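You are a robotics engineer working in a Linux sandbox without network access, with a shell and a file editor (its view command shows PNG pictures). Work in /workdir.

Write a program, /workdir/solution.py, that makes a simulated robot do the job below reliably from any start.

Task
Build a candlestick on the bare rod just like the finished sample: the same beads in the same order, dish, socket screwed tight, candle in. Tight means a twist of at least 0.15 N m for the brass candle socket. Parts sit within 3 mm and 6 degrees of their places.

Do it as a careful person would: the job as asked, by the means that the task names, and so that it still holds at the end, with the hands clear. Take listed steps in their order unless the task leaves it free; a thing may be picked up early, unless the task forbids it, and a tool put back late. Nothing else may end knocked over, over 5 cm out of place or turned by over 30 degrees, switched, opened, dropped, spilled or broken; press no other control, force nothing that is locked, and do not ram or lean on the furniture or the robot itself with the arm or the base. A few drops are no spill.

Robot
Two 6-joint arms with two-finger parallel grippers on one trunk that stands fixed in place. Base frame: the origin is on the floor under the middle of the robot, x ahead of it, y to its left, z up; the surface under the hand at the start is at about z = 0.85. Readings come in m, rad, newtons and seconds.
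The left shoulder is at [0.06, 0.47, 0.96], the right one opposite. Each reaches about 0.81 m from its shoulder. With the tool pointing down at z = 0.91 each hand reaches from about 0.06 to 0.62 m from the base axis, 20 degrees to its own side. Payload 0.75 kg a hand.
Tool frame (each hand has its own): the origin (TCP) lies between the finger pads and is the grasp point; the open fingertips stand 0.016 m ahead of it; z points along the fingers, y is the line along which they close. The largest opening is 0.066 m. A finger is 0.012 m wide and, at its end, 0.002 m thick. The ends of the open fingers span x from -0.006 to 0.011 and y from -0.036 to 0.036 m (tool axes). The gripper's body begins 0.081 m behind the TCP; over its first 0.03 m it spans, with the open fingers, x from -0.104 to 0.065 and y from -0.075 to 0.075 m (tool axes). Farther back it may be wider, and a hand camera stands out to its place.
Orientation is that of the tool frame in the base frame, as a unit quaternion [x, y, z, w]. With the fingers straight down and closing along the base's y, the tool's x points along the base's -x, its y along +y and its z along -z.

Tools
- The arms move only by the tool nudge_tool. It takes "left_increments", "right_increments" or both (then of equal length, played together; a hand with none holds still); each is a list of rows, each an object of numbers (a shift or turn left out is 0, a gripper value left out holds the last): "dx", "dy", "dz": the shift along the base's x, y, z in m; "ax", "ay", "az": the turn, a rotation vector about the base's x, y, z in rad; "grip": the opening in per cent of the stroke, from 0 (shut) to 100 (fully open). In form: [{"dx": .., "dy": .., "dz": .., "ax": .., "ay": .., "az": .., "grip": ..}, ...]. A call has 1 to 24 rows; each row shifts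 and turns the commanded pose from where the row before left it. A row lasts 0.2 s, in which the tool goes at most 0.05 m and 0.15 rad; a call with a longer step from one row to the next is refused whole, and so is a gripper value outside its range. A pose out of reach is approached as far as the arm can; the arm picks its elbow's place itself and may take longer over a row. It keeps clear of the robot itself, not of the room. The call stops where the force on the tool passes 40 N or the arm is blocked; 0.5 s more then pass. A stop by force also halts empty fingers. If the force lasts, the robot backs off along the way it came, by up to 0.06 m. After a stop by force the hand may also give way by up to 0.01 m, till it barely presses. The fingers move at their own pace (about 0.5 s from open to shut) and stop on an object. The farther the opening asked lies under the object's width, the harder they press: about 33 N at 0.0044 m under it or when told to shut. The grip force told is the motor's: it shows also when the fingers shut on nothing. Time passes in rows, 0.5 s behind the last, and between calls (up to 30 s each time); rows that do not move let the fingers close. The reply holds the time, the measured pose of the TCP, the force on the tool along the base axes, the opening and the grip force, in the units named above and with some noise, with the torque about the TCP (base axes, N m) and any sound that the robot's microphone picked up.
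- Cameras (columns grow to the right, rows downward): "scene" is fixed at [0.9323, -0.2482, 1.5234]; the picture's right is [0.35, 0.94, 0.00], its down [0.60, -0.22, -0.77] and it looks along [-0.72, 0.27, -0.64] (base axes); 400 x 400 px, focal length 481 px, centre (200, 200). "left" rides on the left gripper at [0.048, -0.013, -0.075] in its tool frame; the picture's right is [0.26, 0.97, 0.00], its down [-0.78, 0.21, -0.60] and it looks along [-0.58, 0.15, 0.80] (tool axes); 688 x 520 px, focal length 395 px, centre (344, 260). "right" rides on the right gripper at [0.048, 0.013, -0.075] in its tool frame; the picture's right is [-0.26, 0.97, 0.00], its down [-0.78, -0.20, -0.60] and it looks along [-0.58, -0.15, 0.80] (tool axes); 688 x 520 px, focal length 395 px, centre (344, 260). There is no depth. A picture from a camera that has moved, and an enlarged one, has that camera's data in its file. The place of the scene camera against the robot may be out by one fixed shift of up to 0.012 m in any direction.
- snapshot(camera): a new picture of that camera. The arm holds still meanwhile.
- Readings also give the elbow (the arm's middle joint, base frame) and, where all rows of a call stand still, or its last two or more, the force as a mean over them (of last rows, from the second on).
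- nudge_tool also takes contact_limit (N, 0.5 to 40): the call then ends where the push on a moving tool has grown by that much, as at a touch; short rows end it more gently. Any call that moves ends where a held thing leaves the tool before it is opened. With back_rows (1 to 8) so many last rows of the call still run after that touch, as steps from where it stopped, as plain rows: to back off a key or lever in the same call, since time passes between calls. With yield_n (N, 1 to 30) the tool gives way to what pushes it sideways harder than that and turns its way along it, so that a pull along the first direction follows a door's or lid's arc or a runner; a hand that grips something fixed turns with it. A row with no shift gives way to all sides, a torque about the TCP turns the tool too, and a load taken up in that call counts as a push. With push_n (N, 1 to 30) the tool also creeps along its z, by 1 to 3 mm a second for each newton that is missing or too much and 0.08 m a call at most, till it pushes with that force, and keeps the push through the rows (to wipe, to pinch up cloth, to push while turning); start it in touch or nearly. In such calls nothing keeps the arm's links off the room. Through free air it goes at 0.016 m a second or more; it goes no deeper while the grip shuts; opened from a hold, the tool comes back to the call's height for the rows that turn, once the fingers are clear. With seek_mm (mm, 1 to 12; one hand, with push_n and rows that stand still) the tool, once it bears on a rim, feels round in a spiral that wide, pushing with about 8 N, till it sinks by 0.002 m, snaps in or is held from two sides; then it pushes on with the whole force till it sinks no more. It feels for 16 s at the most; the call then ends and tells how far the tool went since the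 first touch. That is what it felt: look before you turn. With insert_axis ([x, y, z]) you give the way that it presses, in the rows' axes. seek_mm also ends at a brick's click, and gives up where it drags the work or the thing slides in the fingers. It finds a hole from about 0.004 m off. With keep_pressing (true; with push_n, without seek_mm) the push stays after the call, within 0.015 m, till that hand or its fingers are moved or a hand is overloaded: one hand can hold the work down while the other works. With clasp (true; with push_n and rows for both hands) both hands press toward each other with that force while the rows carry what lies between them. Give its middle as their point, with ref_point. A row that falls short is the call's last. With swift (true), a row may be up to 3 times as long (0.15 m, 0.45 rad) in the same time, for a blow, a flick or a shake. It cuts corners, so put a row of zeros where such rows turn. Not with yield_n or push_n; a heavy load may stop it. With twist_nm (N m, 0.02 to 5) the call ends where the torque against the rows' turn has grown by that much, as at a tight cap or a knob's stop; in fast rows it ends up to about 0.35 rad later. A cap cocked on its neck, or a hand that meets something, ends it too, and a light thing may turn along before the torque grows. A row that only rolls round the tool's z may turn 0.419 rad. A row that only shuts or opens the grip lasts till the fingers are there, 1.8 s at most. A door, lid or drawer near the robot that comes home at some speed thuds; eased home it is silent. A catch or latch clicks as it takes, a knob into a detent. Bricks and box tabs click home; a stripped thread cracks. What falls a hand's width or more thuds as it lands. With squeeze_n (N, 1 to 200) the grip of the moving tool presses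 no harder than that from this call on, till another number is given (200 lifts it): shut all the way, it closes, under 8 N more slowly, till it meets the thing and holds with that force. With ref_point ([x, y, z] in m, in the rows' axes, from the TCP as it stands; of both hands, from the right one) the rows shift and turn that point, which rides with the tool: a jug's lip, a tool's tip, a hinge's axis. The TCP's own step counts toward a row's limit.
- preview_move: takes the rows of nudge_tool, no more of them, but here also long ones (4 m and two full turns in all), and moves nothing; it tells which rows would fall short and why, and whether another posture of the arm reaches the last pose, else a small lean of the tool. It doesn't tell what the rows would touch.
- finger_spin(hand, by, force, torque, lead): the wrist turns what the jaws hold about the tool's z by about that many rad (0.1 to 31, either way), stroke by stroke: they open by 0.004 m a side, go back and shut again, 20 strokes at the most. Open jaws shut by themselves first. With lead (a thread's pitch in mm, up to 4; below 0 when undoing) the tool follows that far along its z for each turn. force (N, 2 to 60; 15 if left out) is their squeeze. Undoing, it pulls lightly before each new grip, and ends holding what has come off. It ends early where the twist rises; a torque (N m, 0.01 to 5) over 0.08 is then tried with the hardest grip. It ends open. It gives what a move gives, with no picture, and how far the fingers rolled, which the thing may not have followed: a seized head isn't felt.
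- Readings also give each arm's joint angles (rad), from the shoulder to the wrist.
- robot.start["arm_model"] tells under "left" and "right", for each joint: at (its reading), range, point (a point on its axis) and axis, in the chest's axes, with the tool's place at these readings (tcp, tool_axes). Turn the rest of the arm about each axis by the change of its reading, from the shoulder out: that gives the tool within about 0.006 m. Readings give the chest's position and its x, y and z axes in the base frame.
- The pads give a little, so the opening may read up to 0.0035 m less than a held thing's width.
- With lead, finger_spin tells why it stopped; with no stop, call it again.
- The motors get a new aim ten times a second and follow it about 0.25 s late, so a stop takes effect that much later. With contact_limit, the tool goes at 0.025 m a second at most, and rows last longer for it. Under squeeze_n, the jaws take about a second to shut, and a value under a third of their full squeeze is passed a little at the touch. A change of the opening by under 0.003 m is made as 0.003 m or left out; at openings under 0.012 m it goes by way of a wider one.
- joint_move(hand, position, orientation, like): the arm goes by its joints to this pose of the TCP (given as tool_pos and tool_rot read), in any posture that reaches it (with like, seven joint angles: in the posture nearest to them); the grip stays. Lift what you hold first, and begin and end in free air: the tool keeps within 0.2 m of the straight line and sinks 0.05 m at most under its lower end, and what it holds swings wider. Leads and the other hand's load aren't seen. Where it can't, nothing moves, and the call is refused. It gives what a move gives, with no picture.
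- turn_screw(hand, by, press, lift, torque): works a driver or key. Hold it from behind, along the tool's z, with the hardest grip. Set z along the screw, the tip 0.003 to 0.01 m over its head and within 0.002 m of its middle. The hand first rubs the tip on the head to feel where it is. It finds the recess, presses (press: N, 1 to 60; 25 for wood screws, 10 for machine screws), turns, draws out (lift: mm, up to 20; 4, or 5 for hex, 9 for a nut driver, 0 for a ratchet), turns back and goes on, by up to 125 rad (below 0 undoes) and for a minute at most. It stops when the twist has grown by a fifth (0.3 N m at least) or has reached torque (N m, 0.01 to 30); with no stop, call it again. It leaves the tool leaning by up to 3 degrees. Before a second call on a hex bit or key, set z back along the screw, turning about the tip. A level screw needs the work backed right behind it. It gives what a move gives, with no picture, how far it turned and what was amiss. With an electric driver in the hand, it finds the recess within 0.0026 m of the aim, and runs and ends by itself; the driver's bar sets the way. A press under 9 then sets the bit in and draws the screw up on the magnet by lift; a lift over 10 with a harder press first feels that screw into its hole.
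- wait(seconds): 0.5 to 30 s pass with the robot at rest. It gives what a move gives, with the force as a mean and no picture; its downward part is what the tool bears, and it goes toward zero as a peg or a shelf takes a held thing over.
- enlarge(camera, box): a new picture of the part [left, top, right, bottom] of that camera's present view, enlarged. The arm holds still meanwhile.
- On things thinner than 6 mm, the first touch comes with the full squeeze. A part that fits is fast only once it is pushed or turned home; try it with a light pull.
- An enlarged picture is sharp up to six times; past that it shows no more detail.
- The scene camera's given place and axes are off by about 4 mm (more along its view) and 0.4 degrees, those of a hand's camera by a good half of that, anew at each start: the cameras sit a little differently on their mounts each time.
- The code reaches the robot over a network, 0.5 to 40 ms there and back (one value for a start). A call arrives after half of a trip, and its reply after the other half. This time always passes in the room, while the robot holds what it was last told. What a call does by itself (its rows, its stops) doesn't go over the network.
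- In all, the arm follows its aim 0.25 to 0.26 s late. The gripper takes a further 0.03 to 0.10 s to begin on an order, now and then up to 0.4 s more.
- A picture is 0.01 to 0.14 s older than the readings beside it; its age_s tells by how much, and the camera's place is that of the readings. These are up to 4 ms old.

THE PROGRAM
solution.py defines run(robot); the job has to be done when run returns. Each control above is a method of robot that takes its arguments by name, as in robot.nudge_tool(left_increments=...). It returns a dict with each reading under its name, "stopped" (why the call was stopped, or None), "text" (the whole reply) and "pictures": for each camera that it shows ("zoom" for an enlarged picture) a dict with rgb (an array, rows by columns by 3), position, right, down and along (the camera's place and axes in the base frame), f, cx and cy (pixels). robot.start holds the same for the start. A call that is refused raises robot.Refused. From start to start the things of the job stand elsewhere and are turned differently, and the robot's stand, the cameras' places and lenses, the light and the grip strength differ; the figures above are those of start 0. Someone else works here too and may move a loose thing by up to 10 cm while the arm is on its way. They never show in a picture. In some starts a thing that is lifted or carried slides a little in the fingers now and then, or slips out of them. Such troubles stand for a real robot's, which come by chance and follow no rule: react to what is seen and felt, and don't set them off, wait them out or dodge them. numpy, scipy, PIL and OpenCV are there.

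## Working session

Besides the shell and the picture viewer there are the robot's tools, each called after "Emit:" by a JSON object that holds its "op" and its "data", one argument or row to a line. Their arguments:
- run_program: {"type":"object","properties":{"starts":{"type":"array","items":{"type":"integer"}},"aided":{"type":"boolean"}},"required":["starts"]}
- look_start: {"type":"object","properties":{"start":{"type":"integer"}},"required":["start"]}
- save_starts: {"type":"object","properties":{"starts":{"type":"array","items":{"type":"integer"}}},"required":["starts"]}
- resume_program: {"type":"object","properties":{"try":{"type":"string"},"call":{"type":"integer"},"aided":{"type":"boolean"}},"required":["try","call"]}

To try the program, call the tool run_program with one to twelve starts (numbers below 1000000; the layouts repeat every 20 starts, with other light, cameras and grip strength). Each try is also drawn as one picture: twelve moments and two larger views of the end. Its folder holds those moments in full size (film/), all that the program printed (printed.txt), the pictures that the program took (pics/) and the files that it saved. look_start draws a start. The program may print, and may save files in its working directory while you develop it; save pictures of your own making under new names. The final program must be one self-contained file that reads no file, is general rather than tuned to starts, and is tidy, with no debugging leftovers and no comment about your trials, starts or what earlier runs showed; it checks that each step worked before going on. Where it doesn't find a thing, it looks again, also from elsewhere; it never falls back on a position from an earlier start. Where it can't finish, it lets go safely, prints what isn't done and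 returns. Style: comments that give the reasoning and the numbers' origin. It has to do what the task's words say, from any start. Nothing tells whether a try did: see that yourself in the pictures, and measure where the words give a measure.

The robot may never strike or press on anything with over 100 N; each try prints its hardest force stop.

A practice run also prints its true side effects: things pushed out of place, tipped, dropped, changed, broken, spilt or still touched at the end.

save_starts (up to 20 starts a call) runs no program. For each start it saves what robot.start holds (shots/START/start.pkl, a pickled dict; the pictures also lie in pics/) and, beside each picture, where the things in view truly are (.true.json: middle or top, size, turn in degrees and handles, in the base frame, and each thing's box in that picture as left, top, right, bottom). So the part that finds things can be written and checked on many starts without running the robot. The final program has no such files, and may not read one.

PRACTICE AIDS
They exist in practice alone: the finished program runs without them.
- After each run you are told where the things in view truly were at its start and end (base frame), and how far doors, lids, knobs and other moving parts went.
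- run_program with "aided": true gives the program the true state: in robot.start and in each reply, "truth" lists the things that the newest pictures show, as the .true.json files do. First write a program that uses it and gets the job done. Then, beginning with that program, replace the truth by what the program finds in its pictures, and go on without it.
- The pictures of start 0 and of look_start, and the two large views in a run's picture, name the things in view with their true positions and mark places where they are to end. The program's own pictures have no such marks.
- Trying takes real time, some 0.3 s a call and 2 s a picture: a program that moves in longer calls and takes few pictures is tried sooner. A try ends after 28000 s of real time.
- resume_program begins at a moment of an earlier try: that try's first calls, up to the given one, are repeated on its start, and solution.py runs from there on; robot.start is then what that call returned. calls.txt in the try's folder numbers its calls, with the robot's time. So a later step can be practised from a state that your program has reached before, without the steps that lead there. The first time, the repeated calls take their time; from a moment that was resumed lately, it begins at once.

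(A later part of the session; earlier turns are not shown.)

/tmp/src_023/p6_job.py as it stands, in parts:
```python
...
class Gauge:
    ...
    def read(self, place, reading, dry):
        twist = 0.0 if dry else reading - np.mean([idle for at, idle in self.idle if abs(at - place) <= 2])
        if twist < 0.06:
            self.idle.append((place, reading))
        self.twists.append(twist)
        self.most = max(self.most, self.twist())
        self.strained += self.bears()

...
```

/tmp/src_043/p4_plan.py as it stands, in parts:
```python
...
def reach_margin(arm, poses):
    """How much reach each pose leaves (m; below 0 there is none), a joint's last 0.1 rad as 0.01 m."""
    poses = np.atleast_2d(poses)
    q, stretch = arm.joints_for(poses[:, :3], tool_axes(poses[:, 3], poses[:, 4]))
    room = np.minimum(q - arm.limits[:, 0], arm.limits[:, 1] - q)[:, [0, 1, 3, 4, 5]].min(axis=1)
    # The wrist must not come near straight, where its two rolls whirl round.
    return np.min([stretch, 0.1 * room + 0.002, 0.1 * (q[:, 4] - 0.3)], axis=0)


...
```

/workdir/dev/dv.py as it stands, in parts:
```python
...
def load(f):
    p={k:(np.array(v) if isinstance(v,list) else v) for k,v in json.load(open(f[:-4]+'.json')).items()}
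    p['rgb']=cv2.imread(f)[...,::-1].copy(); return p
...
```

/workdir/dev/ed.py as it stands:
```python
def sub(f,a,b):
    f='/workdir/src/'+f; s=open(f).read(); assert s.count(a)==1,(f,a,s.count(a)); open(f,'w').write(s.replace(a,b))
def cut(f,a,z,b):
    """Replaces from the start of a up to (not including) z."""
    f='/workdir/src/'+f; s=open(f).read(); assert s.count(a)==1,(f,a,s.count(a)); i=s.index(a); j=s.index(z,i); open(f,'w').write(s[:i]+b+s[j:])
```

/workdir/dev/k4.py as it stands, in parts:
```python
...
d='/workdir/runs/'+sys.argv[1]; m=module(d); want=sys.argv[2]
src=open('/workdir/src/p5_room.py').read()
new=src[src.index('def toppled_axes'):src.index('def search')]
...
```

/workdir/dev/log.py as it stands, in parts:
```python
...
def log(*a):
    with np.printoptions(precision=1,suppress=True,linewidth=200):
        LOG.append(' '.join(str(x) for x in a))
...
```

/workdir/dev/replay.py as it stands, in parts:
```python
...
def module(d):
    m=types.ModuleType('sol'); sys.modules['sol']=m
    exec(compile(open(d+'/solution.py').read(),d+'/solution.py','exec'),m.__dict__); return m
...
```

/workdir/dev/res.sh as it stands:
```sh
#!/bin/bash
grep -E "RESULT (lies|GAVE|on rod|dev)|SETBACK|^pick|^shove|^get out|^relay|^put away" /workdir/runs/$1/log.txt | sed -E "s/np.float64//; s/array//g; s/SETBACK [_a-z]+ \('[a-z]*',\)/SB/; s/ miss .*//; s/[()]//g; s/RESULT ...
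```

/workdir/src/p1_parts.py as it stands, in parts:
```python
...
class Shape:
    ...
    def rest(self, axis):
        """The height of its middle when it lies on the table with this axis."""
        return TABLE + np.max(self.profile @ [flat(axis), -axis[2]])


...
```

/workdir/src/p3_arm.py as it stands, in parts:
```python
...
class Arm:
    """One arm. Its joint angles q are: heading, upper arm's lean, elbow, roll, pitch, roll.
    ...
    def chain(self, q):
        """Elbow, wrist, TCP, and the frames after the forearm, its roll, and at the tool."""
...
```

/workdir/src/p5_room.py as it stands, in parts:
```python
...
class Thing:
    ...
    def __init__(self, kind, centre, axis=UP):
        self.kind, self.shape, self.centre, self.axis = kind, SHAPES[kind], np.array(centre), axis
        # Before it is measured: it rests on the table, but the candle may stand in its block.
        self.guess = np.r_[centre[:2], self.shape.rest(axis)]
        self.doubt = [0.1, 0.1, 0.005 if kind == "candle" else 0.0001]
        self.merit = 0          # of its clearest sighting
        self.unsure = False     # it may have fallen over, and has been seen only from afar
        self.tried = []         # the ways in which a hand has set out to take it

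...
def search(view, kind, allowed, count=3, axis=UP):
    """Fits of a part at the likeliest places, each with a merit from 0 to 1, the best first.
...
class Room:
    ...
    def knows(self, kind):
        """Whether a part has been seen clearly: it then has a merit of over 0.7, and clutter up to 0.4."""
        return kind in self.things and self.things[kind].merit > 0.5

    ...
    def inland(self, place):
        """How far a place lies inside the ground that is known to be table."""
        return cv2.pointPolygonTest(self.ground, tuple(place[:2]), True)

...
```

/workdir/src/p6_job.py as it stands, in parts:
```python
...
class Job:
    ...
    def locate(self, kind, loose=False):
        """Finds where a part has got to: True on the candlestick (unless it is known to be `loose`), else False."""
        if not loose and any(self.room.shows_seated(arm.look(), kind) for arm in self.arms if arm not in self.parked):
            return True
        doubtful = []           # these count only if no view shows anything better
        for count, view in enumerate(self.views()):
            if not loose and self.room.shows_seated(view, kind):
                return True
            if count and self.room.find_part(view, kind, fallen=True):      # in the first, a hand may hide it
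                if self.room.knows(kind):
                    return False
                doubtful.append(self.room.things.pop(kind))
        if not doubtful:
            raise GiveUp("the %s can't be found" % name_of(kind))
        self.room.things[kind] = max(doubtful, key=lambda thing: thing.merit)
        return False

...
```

```bash
cd /workdir && cat > /tmp/q.py <<'E'
import glob,json,os
rows=[]
for d in sorted(glob.glob('shots/*'),key=lambda d:int(os.path.basename(d))):
    s=int(os.path.basename(d))
    T={}
    for f in glob.glob(d+'/pics/*.true.json'):
        j=json.load(open(f))
        L=j if isinstance(j,list) else j.get('things',j)
        for t in L:
            if 'centre' in t: T[t['name']]=t
    c=[t for n,t in T.items() if 'cream' in n]; b=[t for n,t in T.items() if 'block' in n]
    rows.append((s%20,s,c and c[0]['centre'],b and b[0]['centre']))
for r in sorted(rows): print(*r)
E
python3 /tmp/q.py; grep -E "^pick candle|SETB" runs/04[123]_start59/log.txt runs/045_start79/log.txt | cut -c1-200
```

```text
0 0 [0.27, -0.177, 0.89] [0.438, -0.17, 0.862]
0 40 [0.27, -0.177, 0.89] [0.438, -0.17, 0.862]
0 100 [0.27, -0.177, 0.89] [0.438, -0.17, 0.862]
0 311000 [0.27, -0.177, 0.89] [0.438, -0.17, 0.862]
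1 1 [0.282, -0.189, 0.89] [0.438, -0.12, 0.862]
1 41 [0.282, -0.189, 0.89] [0.438, -0.12, 0.862]
1 201 [0.282, -0.189, 0.89] [0.438, -0.12, 0.862]
1 322101 [0.282, -0.189, 0.89] [0.438, -0.12, 0.862]
2 2 [0.313, -0.128, 0.89] [0.438, -0.17, 0.862]
2 42 [0.314, -0.128, 0.89] [0.438, -0.17, 0.862]
2 302 [0.313, -0.128, 0.89] [0.438, -0.17, 0.862]
2 333202 [0.314, -0.128, 0.89] []
3 3 [0.452, -0.246, 0.89] [0.538, -0.27, 0.862]
3 43 [0.452, -0.246, 0.89] [0.538, -0.27, 0.862]
3 403 [0.452, -0.246, 0.89] [0.538, -0.27, 0.862]
3 344303 [0.452, -0.246, 0.89] [0.538, -0.27, 0.862]
4 4 [0.295, -0.274, 0.89] [0.438, -0.22, 0.862]
4 44 [0.295, -0.274, 0.89] [0.438, -0.22, 0.862]
4 504 [0.295, -0.274, 0.89] [0.438, -0.22, 0.862]
4 355404 [0.295, -0.274, 0.89] [0.438, -0.22, 0.862]
5 5 [0.319, -0.279, 0.89] [0.488, -0.22, 0.862]
5 45 [0.319, -0.279, 0.89] [0.488, -0.22, 0.862]
5 605 [0.319, -0.279, 0.89] [0.488, -0.22, 0.862]
5 366505 [0.319, -0.279, 0.89] [0.488, -0.22, 0.862]
6 6 [0.398, -0.217, 0.89] [0.538, -0.12, 0.862]
6 46 [0.398, -0.217, 0.89] [0.538, -0.12, 0.862]
6 706 [0.398, -0.217, 0.89] [0.538, -0.12, 0.862]
6 377606 [0.398, -0.216, 0.89] [0.538, -0.12, 0.862]
7 7 [0.454, -0.429, 0.89] [0.488, -0.27, 0.862]
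7 47 [0.454, -0.429, 0.89] [0.488, -0.27, 0.862]
7 807 [0.454, -0.429, 0.89] [0.488, -0.27, 0.862]
7 388707 [0.454, -0.429, 0.89] [0.488, -0.27, 0.862]
8 8 [0.335, -0.168, 0.89] [0.488, -0.22, 0.862]
8 48 [0.335, -0.168, 0.89] [0.488, -0.22, 0.862]
8 908 [0.335, -0.168, 0.89] [0.488, -0.22, 0.862]
8 399808 [0.335, -0.168, 0.89] []
9 9 [0.277, -0.277, 0.89] []
9 49 [0.277, -0.277, 0.89] []
9 1009 [0.277, -0.277, 0.89] [0.438, -0.12, 0.862]
9 410909 [0.277, -0.277, 0.89] [0.438, -0.12, 0.862]
10 10 [0.36, -0.239, 0.89] [0.438, -0.17, 0.862]
10 50 [0.36, -0.239, 0.89] [0.438, -0.17, 0.862]
10 20010 [0.36, -0.239, 0.89] [0.438, -0.17, 0.862]
10 521010 [0.36, -0.239, 0.89] []
11 11 [0.391, -0.273, 0.89] [0.488, -0.12, 0.862]
11 51 [0.391, -0.273, 0.89] [0.488, -0.12, 0.862]
11 30111 [0.391, -0.273, 0.89] [0.488, -0.12, 0.862]
11 532111 [0.391, -0.273, 0.89] [0.488, -0.12, 0.862]
12 12 [0.345, -0.358, 0.89] [0.438, -0.22, 0.862]
12 52 [0.345, -0.358, 0.89] [0.438, -0.22, 0.862]
12 40212 [0.345, -0.358, 0.89] [0.438, -0.22, 0.862]
12 543212 [0.345, -0.358, 0.89] [0.438, -0.22, 0.862]
13 13 [0.256, -0.374, 0.89] [0.438, -0.27, 0.862]
13 53 [0.256, -0.374, 0.89] [0.438, -0.27, 0.862]
13 50313 [0.256, -0.374, 0.89] [0.438, -0.27, 0.862]
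13 554313 [0.256, -0.374, 0.89] [0.438, -0.27, 0.862]
14 14 [0.4, -0.206, 0.89] []
14 54 [0.4, -0.206, 0.89] [0.488, -0.12, 0.862]
14 60414 [0.4, -0.206, 0.89] [0.488, -0.12, 0.862]
14 565414 [0.4, -0.206, 0.89] [0.488, -0.12, 0.862]
15 15 [0.268, -0.148, 0.89] [0.438, -0.22, 0.862]
15 55 [0.268, -0.148, 0.89] [0.438, -0.22, 0.862]
15 70515 [0.268, -0.148, 0.89] []
15 576515 [0.268, -0.148, 0.89] [0.438, -0.22, 0.862]
16 16 [0.456, -0.405, 0.89] [0.488, -0.22, 0.862]
16 56 [0.456, -0.405, 0.89] [0.488, -0.22, 0.862]
16 80616 [0.456, -0.405, 0.89] [0.488, -0.22, 0.862]
16 587616 [0.456, -0.405, 0.89] [0.488, -0.22, 0.862]
17 17 [0.515, -0.215, 0.89] [0.488, -0.12, 0.862]
17 57 [0.515, -0.215, 0.89] [0.488, -0.12, 0.862]
17 90717 [0.515, -0.215, 0.89] [0.488, -0.12, 0.862]
17 598717 [0.515, -0.215, 0.89] [0.488, -0.12, 0.862]
18 18 [0.387, -0.317, 0.89] [0.488, -0.22, 0.862]
18 58 [0.387, -0.317, 0.89] [0.488, -0.22, 0.862]
18 100818 [0.387, -0.317, 0.89] [0.488, -0.22, 0.862]
18 609818 [0.387, -0.317, 0.89] [0.488, -0.22, 0.862]
19 19 [0.38, -0.21, 0.896] [0.38, -0.21, 0.862]
19 59 [0.38, -0.21, 0.896] [0.38, -0.21, 0.862]
19 200919 [0.38, -0.21, 0.896] [0.38, -0.21, 0.862]
19 720919 [0.38, -0.21, 0.896] [0.38, -0.21, 0.862]
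runs/041_start59/log.txt:SETBACK put_on ('yellow',) things have been moved 153
runs/041_start59/log.txt:SETBACK put_on ('yellow',) things have been moved 162
runs/041_start59/log.txt:SETBACK put_on ('yellow',) things have been moved 172
runs/041_start59/log.txt:SETBACK put_on ('yellow',) things have been moved 182
runs/041_start59/log.txt:SETBACK put_on ('yellow',) things have been moved 191
runs/041_start59/log.txt:SETBACK put_on ('yellow',) things have been moved 201
runs/041_start59/log.txt:SETBACK put_on ('yellow',) things have been moved 211
runs/041_start59/log.txt:SETBACK put_on ('yellow',) things have been moved 222
runs/041_start59/log.txt:SETBACK put_on ('yellow',) things have been moved 232
runs/041_start59/log.txt:SETBACK put_on ('yellow',) things have been moved 241
runs/042_start59/log.txt:SETBACK put_on ('black',) things have been moved 234
runs/042_start59/log.txt:pick candle right yaw 0.08 tilt 0.60 [ 381.4 -211.1  890.2] (array([3.3, 0.4, 6.3]), np.float64(0.78)) 1 miss 0.92
runs/042_start59/log.txt:SETBACK put_on ('candle',) it isn't where it was 865
runs/042_start59/log.txt:pick candle right yaw 0.06 tilt 0.60 [ 394.5 -211.3  890. ] (array([-9.2,  0.7,  6.2]), np.float64(0.87)) 1 miss 0.92
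runs/045_start79/log.txt:pick candle right yaw 0.08 tilt 0.60 [ 379.5 -209.4  890. ] (array([ 5. , -0.2,  7.3]), np.float64(0.74)) 1 miss 0.57
runs/045_start79/log.txt:SETBACK _get ('candle',) it isn't where it was 68
runs/045_start79/log.txt:pick candle right yaw 0.06 tilt 0.60 [ 394.2 -210.3  890. ] (array([-9.1,  0.6,  6.9]), np.float64(0.95)) 3 miss 0.71
runs/045_start79/log.txt:pick candle right yaw 0.05 tilt 0.60 [ 390.1 -221.5  890. ] (array([-5.9, 11.6,  6.5]), np.float64(0.96)) 3 miss 0.71
runs/045_start79/log.txt:SETBACK _get ('candle',) it isn't where it was 108
runs/045_start79/log.txt:pick candle right yaw 0.08 tilt 0.60 [ 391.2 -209.8  890. ] (array([-7.6,  0.2,  6.4]), np.float64(0.78)) 3 miss 0.72
runs/045_start79/log.txt:pick candle right yaw 1.58 tilt -0.47 [ 211.9 -538.1  860.4] False 0 miss 0.72
runs/045_start79/log.txt:SETBACK _get ('candle',) it isn't where it was 154
runs/045_start79/log.txt:SETBACK _get ('candle',) no hand can get at the candle 167
runs/045_start79/log.txt:SETBACK _get ('candle',) no hand can get at the candle 182
runs/045_start79/log.txt:pick candle right yaw 1.58 tilt -0.47 [ 212.2 -542.   860.4] False 0 miss 0.72
runs/045_start79/log.txt:SETBACK _get ('candle',) it isn't where it was 204
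runs/045_start79/log.txt:pick candle right yaw -0.17 tilt 0.60 [ 208.9 -495.1  890. ] False 0 miss 0.72
runs/045_start79/log.txt:SETBACK _get ('candle',) it isn't where it was 226
runs/045_start79/log.txt:SETBACK _get ('candle',) no hand can get at the candle 248
runs/045_start79/log.txt:pick candle right yaw -0.24 tilt 0.60 [ 209.9 -508.1  890. ] False 0 miss 0.72
runs/045_start79/log.txt:SETBACK _get ('candle',) it isn't where it was 270
runs/045_start79/log.txt:pick candle left yaw -1.56 tilt -0.47 [204.3  72.8 860.4] False 2 miss 0.67
runs/045_start79/log.txt:SETBACK _get ('candle',) it isn't where it was 296
runs/045_start79/log.txt:pick candle left yaw -1.55 tilt -0.47 [204.4  71.5 860.4] False 2 miss 0.65
runs/045_start79/log.txt:SETBACK _get ('candle',) it isn't where it was 322
runs/045_start79/log.txt:SETBACK _get ('candle',) no hand can get at the candle 347
runs/045_start79/log.txt:SETBACK _get ('green',) it isn't where it was 440
runs/045_start79/log.txt:SETBACK _get ('socket',) it isn't where it was 538
runs/045_start79/log.txt:SETBACK _get ('socket',) there is no room to put it down 562
runs/045_start79/log.txt:SETBACK _get ('socket',) there is no room to put it down 564
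runs/045_start79/log.txt:SETBACK _get ('socket',) there is no room to put it down 566
runs/045_start79/log.txt:SETBACK _get ('socket',) there is no room to put it down 568
runs/045_start79/log.txt:SETBACK _get ('socket',) there is no room to put it down 570
runs/045_start79/log.txt:SETBACK _get ('socket',) there is no room to put it down 572
runs/045_start79/log.txt:SETBACK _get ('socket',) there is no room to put it down 574
runs/045_start79/log.txt:SETBACK _get ('socket',) there is no room to put it down 576
runs/045_start79/log.txt:SETBACK _get ('socket',) there is no room to put it down 578
runs/045_start79/log.txt:SETBACK _get ('socket',) there is no room to put it down 580
runs/045_start79/log.txt:SETBACK _get ('socket',) there is no room to put it down 582
runs/045_start79/log.txt:SETBACK put_away (<<run_path>.Arm object at 0x7f1093ae23c0>,) there is no room to put it down 584
runs/045_start79/log.txt:SETBACK put_away (<<run_path>.Arm object at 0x7f1093ae23c0>,) there is no room to put it down 585
runs/045_start79/log.txt:SETBACK put_away (<<run_path>.Arm object at 0x7f1093ae23c0>,) there is no room to put it down 586
runs/045_start79/log.txt:SETBACK put_away (<<run_path>.Arm object at 0x7f1093ae23c0>,) there is no room to put it down 588
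runs/045_start79/log.txt:SETBACK put_away (<<run_path>.Arm object at 0x7f1093ae23c0>,) there is no room to put it down 589
runs/045_start79/log.txt:SETBACK put_away (<<run_path>.Arm object at 0x7f1093ae23c0>,) there is no room to put it down 590
```

```bash
cd /workdir && cat > /tmp/q.py <<'E'
exec(open('/workdir/dev/replay.py').read().split("if __name__")[0])
m=module('/workdir/runs/044_start80')
for d in sorted(glob.glob('/workdir/runs/04[345]_*')):
    D=pickle.load(open(d+'/log.pkl','rb'))
    class R: start=D['start']
    out=[]
    for n in ('left','right'):
        a=m.Arm(R,n)
        q=np.array([a.zero+a.signs*np.array(r[n+'_joint angles'])[m.JOINTS] for r in D['log'] if n+'_joint angles' in r])
        w=a.chain(q)[1]-a.shoulder
        r=w[:,0]*np.cos(q[:,0])+w[:,1]*np.sin(q[:,0])
        out.append('%s head %.2f %.2f lean %.2f r %.3f'%(n,q[:,0].min(),q[:,0].max(),q[:,1].min(),r.min()))
    print(os.path.basename(d),*out)
print(a.links,a.limits.round(2).tolist())
E
OMP_NUM_THREADS=1 timeout 500 python3 /tmp/q.py
```

```text
043_start66 left head -1.25 0.27 lean -0.79 r 0.081 right head 0.15 1.49 lean -0.33 r 0.187
043_start67 left head -1.39 -0.61 lean -0.37 r 0.175 right head -0.46 1.49 lean -0.97 r 0.034
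043_start68 left head -1.34 -0.26 lean -0.66 r 0.108 right head 0.35 1.36 lean -0.34 r 0.182
043_start69 left head -1.28 -0.01 lean -0.53 r 0.144 right head 0.43 1.50 lean -0.70 r 0.102
043_start70 left head -1.28 0.25 lean -0.87 r 0.065 right head 0.35 1.49 lean -0.91 r 0.049
043_start71 left head -1.21 0.54 lean -0.92 r 0.057 right head 0.16 1.42 lean -0.85 r 0.065
043_start72 left head -1.38 -0.45 lean -0.57 r 0.134 right head -0.03 1.40 lean -0.85 r 0.064
043_start73 left head -1.48 -0.63 lean -0.42 r 0.174 right head -0.08 1.34 lean -1.06 r 0.011
043_start74 left head -1.21 0.12 lean -0.81 r 0.077 right head -0.43 1.23 lean -0.77 r 0.084
043_start75 left head -1.45 0.02 lean -0.82 r 0.075 right head 0.49 1.43 lean -0.74 r 0.092
043_start76 left head -1.44 -0.07 lean -0.78 r 0.084 right head 0.35 1.24 lean -0.96 r 0.036
043_start77 left head -1.25 -0.05 lean -0.40 r 0.181 right head 0.50 1.52 lean -0.79 r 0.078
044_start74 left head -1.42 0.12 lean -0.80 r 0.078 right head -0.43 1.38 lean -0.77 r 0.081
044_start78 left head -1.38 -0.53 lean -0.59 r 0.130 right head 0.09 1.23 lean -0.89 r 0.053
044_start79 left head -1.40 -0.33 lean -0.53 r 0.117 right head 0.13 1.37 lean -0.72 r 0.093
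044_start80 left head -1.35 -0.12 lean -0.56 r 0.136 right head 0.41 1.50 lean -0.83 r 0.067
044_start81 left head -1.29 -0.18 lean -0.45 r 0.152 right head 0.35 1.45 lean -0.46 r 0.164
044_start82 left head -1.31 0.25 lean -0.88 r 0.064 right head 0.42 1.43 lean -0.90 r 0.050
044_start83 left head -1.39 -0.53 lean -0.40 r 0.173 right head 0.26 1.16 lean -0.96 r 0.037
044_start84 left head -1.50 -0.40 lean -0.35 r 0.179 right head -0.05 1.37 lean -0.85 r 0.063
044_start85 left head -1.34 -0.22 lean -0.65 r 0.109 right head 0.07 1.30 lean -0.83 r 0.068
044_start86 left head -1.25 0.28 lean -0.79 r 0.080 right head 0.15 1.35 lean -0.55 r 0.140
044_start87 left head -1.35 -0.48 lean -0.37 r 0.174 right head -0.47 1.49 lean -0.97 r 0.033
044_start88 left head -1.34 -0.25 lean -0.65 r 0.109 right head 0.34 1.27 lean -0.34 r 0.182
045_start74 left head -1.42 0.12 lean -0.81 r 0.078 right head -0.43 1.40 lean -0.77 r 0.084
045_start79 left head -1.43 -0.34 lean -0.55 r 0.115 right head -0.38 1.40 lean -1.24 r 0.005
045_start80 left head -1.40 -0.37 lean -1.08 r 0.030 right head -1.33 3.04 lean -1.62 r -0.186
045_start82 left head -1.31 0.23 lean -0.87 r 0.066 right head 0.50 1.33 lean -0.90 r 0.051
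045_start83 left head -1.40 -0.34 lean -0.55 r 0.114 right head -0.01 1.38 lean -0.96 r 0.037
045_start87 left head -1.42 -0.16 lean -0.56 r 0.111 right head -0.84 1.50 lean -1.14 r 0.021
[0.3 0.3 0.2] [[-3.05, 3.05], [-1.62, 1.42], [-0.16, 2.91], [-3.05, 3.05], [-1.83, 2.2], [-3.05, 3.06]]
```

```bash
cd /workdir && cat > /tmp/q.py <<'E'
exec(open('/workdir/dev/replay.py').read().split("if __name__")[0])
m=module('/workdir/runs/044_start80')
import re
for d in sorted(glob.glob('/workdir/runs/04[34]_*')):
    D=pickle.load(open(d+'/log.pkl','rb'))
    class R: start=D['start']
    out=[]
    first=int(re.search(r'DONE \w+ (\d+)',open(d+'/log.txt').read()).group(1))
    for n in ('left','right'):
        a=m.Arm(R,n); L=[r for r in D['log'] if n+'_joint angles' in r]
        q=np.array([a.zero+a.signs*np.array(r[n+'_joint angles'])[m.JOINTS] for r in L])
        w=a.chain(q)[1]-a.shoulder
        r=w[:,0]*np.cos(q[:,0])+w[:,1]*np.sin(q[:,0])
        ns=[L[i]['n'] for i in np.nonzero(r<0.09)[0]]
        i=np.argmin(r)
        if ns: out.append('%s %s r %.3f tcp %s'%(n[0],ns if len(ns)<8 else (ns[0],'..',ns[-1],len(ns)),r[i],(np.array(L[i][n+'_tool_pos'])*1e3).round()))
    print(os.path.basename(d),first,*out)
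E
OMP_NUM_THREADS=1 timeout 500 python3 /tmp/q.py
```

```text
043_start66 103 l [51, 52] r 0.081 tcp [198. 403. 976.]
043_start67 104 r [29, 30] r 0.034 tcp [ 151. -357. 1062.]
043_start68 111
043_start69 110
043_start70 100 l [45, 46] r 0.065 tcp [164. 382. 982.] r [29, 30] r 0.049 tcp [ 161. -337. 1066.]
043_start71 105 l [45, 46] r 0.057 tcp [160. 402. 979.] r [29, 30] r 0.065 tcp [ 158. -316. 1064.]
043_start72 103 r [29, 30] r 0.064 tcp [ 193. -357. 1062.]
043_start73 103 r [29, 30] r 0.011 tcp [ 153. -396. 1060.]
043_start74 128 l [48, 49] r 0.077 tcp [175. 386. 969.] r [32, 33] r 0.084 tcp [ 151. -297. 1056.]
043_start75 108 l [47, 48] r 0.075 tcp [152. 358. 980.]
043_start76 101 l [45, 46] r 0.084 tcp [177. 364. 976.] r [29, 30] r 0.036 tcp [ 156. -357. 1058.]
043_start77 119 r [29, 30] r 0.078 tcp [ 185. -326. 1060.]
044_start74 136 l [48, 49] r 0.078 tcp [178. 386. 970.] r [32, 33, 944, 945, 1056, 1057] r 0.081 tcp [ 149. -411. 1150.]
044_start78 102 r [29, 30] r 0.053 tcp [ 162. -340. 1060.]
044_start79 107
044_start80 103 r [31, 32] r 0.067 tcp [ 156. -323. 1061.]
044_start81 105
044_start82 101 l [45, 46] r 0.064 tcp [154. 373. 980.] r [29, 30] r 0.050 tcp [ 164. -348. 1058.]
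044_start83 104 r [29, 30, 31] r 0.037 tcp [ 157. -356. 1062.]
044_start84 121 r [31, 32] r 0.063 tcp [ 198. -361. 1060.]
044_start85 101 r [29, 30, 31] r 0.068 tcp [ 160. -318. 1061.]
044_start86 97 l [45, 46] r 0.080 tcp [198. 404. 975.]
044_start87 105 r [29, 30] r 0.033 tcp [ 150. -357. 1064.]
044_start88 108
```

```bash
cd /workdir && cp -r src /tmp/src_045 && python3 - <<'E'
import sys; sys.path.insert(0,'dev')
from ed import *
sub('p5_room.py','''        self.guess = np.r_[centre[:2], self.shape.rest(axis)]
''','''        self.guess = np.r_[centre[:2], centre[2] if kind == "candle" else self.shape.rest(axis)]
''')
sub('p4_plan.py','''    # The wrist must not come near straight, where its two rolls whirl round.
    return np.min([stretch, 0.1 * room + 0.002, 0.1 * (q[:, 4] - 0.3)], axis=0)
''','''    # Joints whirl round where the wrist is straight, or passes over the shoulder or behind it.
    ahead = np.linalg.norm((arm.chain(q)[1] - arm.shoulder)[:, :2], axis=1)
    whirl = np.min([q[:, 4] - 0.3, 3 * (ahead - 0.02), 2 - np.abs(q[:, 0])], axis=0)
    return np.min([stretch, 0.1 * room + 0.002, 0.1 * whirl], axis=0)
''')
E
grep -n "find candle" runs/045_start79/log.txt | awk '$NF>0.6' | cut -c1-100 | head -40; grep -n "find candle" runs/044_start74/log.txt | awk '$NF>0.55' | cut -c1-100 | head -40; bash dev/res.sh 044_start74 | tail -22
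```

```text
12:  find candle [ 359.7 -212.7  890. ] [  0.   0. 100.] merit 0.72
84:  find candle [ 390.3 -221.2  890.1] [  0.   0. 100.] merit 1.00
139:  find candle [712.4 -80.3 860.4] [89.4 44.9  0. ] merit 0.69
142:  find candle [688.1 -63.2 860.4] [-48.8  87.3   0. ] merit 0.65
144:  find candle [685.4 -92.6 860.4] [-100.     0.1   -0. ] merit 0.65
152:  find candle [712.4 -80.3 860.4] [89.4 44.9  0. ] merit 0.69
155:  find candle [688.1 -63.2 860.4] [-48.8  87.3   0. ] merit 0.65
157:  find candle [685.4 -92.6 860.4] [-100.     0.1   -0. ] merit 0.65
165:  find candle [712.4 -80.3 860.4] [89.4 44.9  0. ] merit 0.69
168:  find candle [688.1 -63.2 860.4] [-48.8  87.3   0. ] merit 0.65
170:  find candle [685.4 -92.6 860.4] [-100.     0.1   -0. ] merit 0.65
177:  find candle [701.1 -21.9 860.4] [100.    2.9  -0. ] merit 0.61
178:  find candle [697.2  -4.  860.4] [87.6 48.2 -0. ] merit 0.62
184:  find candle [690.6  -3.5 860.4] [-85.1 -52.5   0. ] merit 0.62
188:  find candle [696.8 -31.  860.4] [ 87.4 -48.6  -0. ] merit 0.64
190:  find candle [701.1 -21.1 860.4] [100.   1.  -0.] merit 0.61
191:  find candle [697.2  -4.  860.4] [87.6 48.2 -0. ] merit 0.62
197:  find candle [690.6  -3.5 860.4] [-85.1 -52.5   0. ] merit 0.62
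201:  find candle [696.6 -30.4 860.4] [ 87.6 -48.3  -0. ] merit 0.66
203:  find candle [701.1 -21.9 860.4] [100.    2.9  -0. ] merit 0.61
204:  find candle [697.2  -4.  860.4] [87.6 48.2 -0. ] merit 0.62
210:  find candle [690.6  -3.5 860.4] [-85.1 -52.5   0. ] merit 0.62
214:  find candle [696.8 -31.  860.4] [ 87.4 -48.6  -0. ] merit 0.64
215:  find candle [ 208.4 -491.4  890.5] [  0.   0. 100.] merit 0.68
219:  find candle [ 211.9 -538.1  860.4] [ -1.3 100.   -0. ] merit 0.85
225:  find candle [ 211.9 -536.3  860.4] [   0.4 -100.     0. ] merit 0.76
228:  find candle [ 208.7 -496.9  890.2] [  0.   0. 100.] merit 0.68
232:  find candle [ 211.9 -538.1  860.4] [ -1.3 100.   -0. ] merit 0.85
238:  find candle [ 212.  -540.7  860.4] [   0.8 -100.     0. ] merit 0.77
241:  find candle [ 208.4 -491.4  890.5] [  0.   0. 100.] merit 0.68
245:  find candle [ 211.9 -538.1  860.4] [ -1.3 100.   -0. ] merit 0.85
251:  find candle [ 212.  -540.7  860.4] [   0.8 -100.     0. ] merit 0.77
336:  find candle [713.6 -81.  860.4] [89.7 44.2  0. ] merit 0.63
338:  find candle [695.7 -58.7 860.4] [ -3.1 100.   -0. ] merit 0.69
339:  find candle [678.1 -63.2 860.4] [-52.3  85.2   0. ] merit 0.69
344:  find candle [695.4 -57.5 860.4] [  -0.6 -100.    -0. ] merit 0.63
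345:  find candle [697.9 -68.5 860.4] [ 50.7 -86.2   0. ] merit 0.72
349:  find candle [713.6 -81.  860.4] [89.7 44.2  0. ] merit 0.63
351:  find candle [695.7 -58.7 860.4] [ -3.1 100.   -0. ] merit 0.69
352:  find candle [678.1 -63.2 860.4] [-52.3  85.2   0. ] merit 0.69
149:  find candle [ 173.8 -199.4  860.4] [   0.3 -100.    -0. ] merit 0.57
152:  find candle [ 401.9 -207.3  891.2] [  0.   0. 100.] merit 0.97
409:  find candle [411.2  23.8 860.4] [81.5 57.9  0. ] merit 0.98
415:  find candle [406.7  20.6 860.4] [-81.6 -57.7   0. ] merit 1.00
437:  find candle [ 206.3 -166.2  860.5] [100.    0.3  -0. ] merit 0.57
463:  find candle [ 638.3 -638.9  888.4] [  0.   0. 100.] merit 0.86
466:  find candle [ 652.9 -663.6  860.4] [-47.3  88.1  -0. ] merit 0.59
472:  find candle [ 635.3 -633.2  889.8] [  0.   0. 100.] merit 0.69
477:  find candle [ 608.  -615.5  860.4] [-50.3  86.4   0. ] merit 0.59
485:  find candle [ 632.9 -628.4  890.6] [  0.   0. 100.] merit 0.70
490:  find candle [ 608.  -615.5  860.4] [-50.3  86.4   0. ] merit 0.59
533:  find candle [ 584.8 -595.7  891.2] [  0.   0. 100.] merit 0.56
538:  find candle [ 598.9 -615.9  860.4] [-49.   87.2   0. ] merit 0.58
544:  find candle [ 602.7 -624.1  860.4] [ 50.5 -86.3  -0. ] merit 0.59
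546:  find candle [ 262.7 -309.5  888.9] [  0.   0. 100.] merit 0.60
550:  find candle [ 262.7 -376.2  860.4] [  0. 100.  -0.] merit 0.61
556:  find candle [ 262.7 -389.1  860.4] [   0.1 -100.     0. ] merit 0.60
559:  find candle [ 262.4 -304.3  890. ] [  0.   0. 100.] merit 0.61
563:  find candle [ 261.9 -281.6  860.4] [ -1.5 100.   -0. ] merit 0.81
569:  find candle [ 262.7 -347.1  860.4] [   0.9 -100.     0. ] merit 0.79
631:  find candle [411.2  23.8 860.4] [81.5 57.9  0.1] merit 1.00
632:  find candle [411.2  23.8 860.4] [81.5 58.   0.1] merit 1.00
637:  find candle [406.5  20.5 860.4] [-81.6 -57.8   0. ] merit 1.00
644:  find candle [411.2  23.8 860.4] [81.5 57.9  0.1] merit 1.00
650:  find candle [406.6  20.5 860.4] [-81.6 -57.8  -0. ] merit 1.00
656:  find candle [ 634.3 -631.   890.7] [  0.   0. 100.] merit 0.68
669:  find candle [ 641.1 -643.6  889.4] [  0.   0. 100.] merit 0.78
674:  find candle [ 634.3 -631.   890.7] [  0.   0. 100.] merit 0.68
716:  find candle [410.7  23.4 860.4] [80.9 58.8 -0. ] merit 0.93
717:  find candle [410.1  24.2 860.4] [77.9 62.6  0. ] merit 0.93
722:  find candle [407.6  21.2 860.4] [-80.1 -59.8   0. ] merit 0.95
723:  find candle [407.1  22.7 860.4] [-74.7 -66.5  -0. ] merit 0.93
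728:  find candle [ 260.9 -296.7  889.7] [  0.   0. 100.] merit 0.67
732:  find candle [ 261.6 -281.3  860.4] [ -0.9 100.   -0. ] merit 0.80
738:  find candle [ 261.7 -292.4  860.4] [   0.8 -100.     0. ] merit 0.76
741:  find candle [ 260.9 -296.7  889.7] [  0.   0. 100.] merit 0.67
745:  find candle [ 262.4 -375.6  860.4] [  0.2 100.   -0. ] merit 0.66
751:  find candle [ 262.4 -382.   860.4] [  -0.4 -100.     0. ] merit 0.65
754:  find candle [ 260.9 -296.7  889.7] [  0.   0. 100.] merit 0.67
758:  find candle [ 261.6 -281.3  860.4] [ -0.9 100.   -0. ] merit 0.80
pick socket right 1.19 0.70 [ 495.1 -239.8 865 ] 0.86 2
pick candle right 0.05 0.80 [ 403.3 -208.4 890.4] 0.91 1
SB it can't be made out in the fingers 849
put away candle [425 0 890] lean 0.00 lift 0.000 [0.9 0.5] merit 1.50
SB it can't be put on with this grip 861
SB no hand can bring the candle to the rod 869
pick candle right 1.59 -0.47 [ 261.9 -281.6 860.4] False 0
SB not there 890
pick candle right 0.21 0.80 [ 260.9 -296 890 ] False 0
SB not there 917
pick candle left 0.21 0.60 [381.8 -17.1 890.1] False 1
SB not there 954
SB no hand can bring the candle to the rod 957
pick candle right -0.84 0.80 [ 585.6 -596.9 891.3] False 0
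SB not there 979
pick candle right -0.84 0.80 [ 587.6 -601.4 890 ] False 0
SB not there 1001
pick candle right 1.58 -0.47 [ 262.2 -373.3 860.4] False 0
SB not there 1028
pick candle left 0.21 0.60 [381.8 -17.2 890 ] False 1
SB not there 1066
SB no hand can bring the candle to the rod 1069
```

```bash
cd /workdir && python3 - <<'E'
import sys; sys.path.insert(0,'dev')
from ed import *
sub('p6_job.py','''                if self.room.knows(kind):
                    return False
                doubtful.append(self.room.things.pop(kind))
''','''                # Out there are the table's cream edges, which reach a merit of 0.85 as a candle.
                far_out = self.room.inland(self.room.things[kind].centre) < -0.05
                if self.room.knows(kind) and not (far_out and self.room.things[kind].merit < 0.88):
                    return False
                doubtful.append(self.room.things.pop(kind))
''')
E
dev/mk.sh dev/e16.py; python3 dev/shadow.py
```

```text
unused ['persistent_load', 'restore', '__getattr__', 'persistent_id', '__init__', 'checkpoint']
undefined {'U', 'traceback', 'time', 'sys', 'P', 'types'}
```

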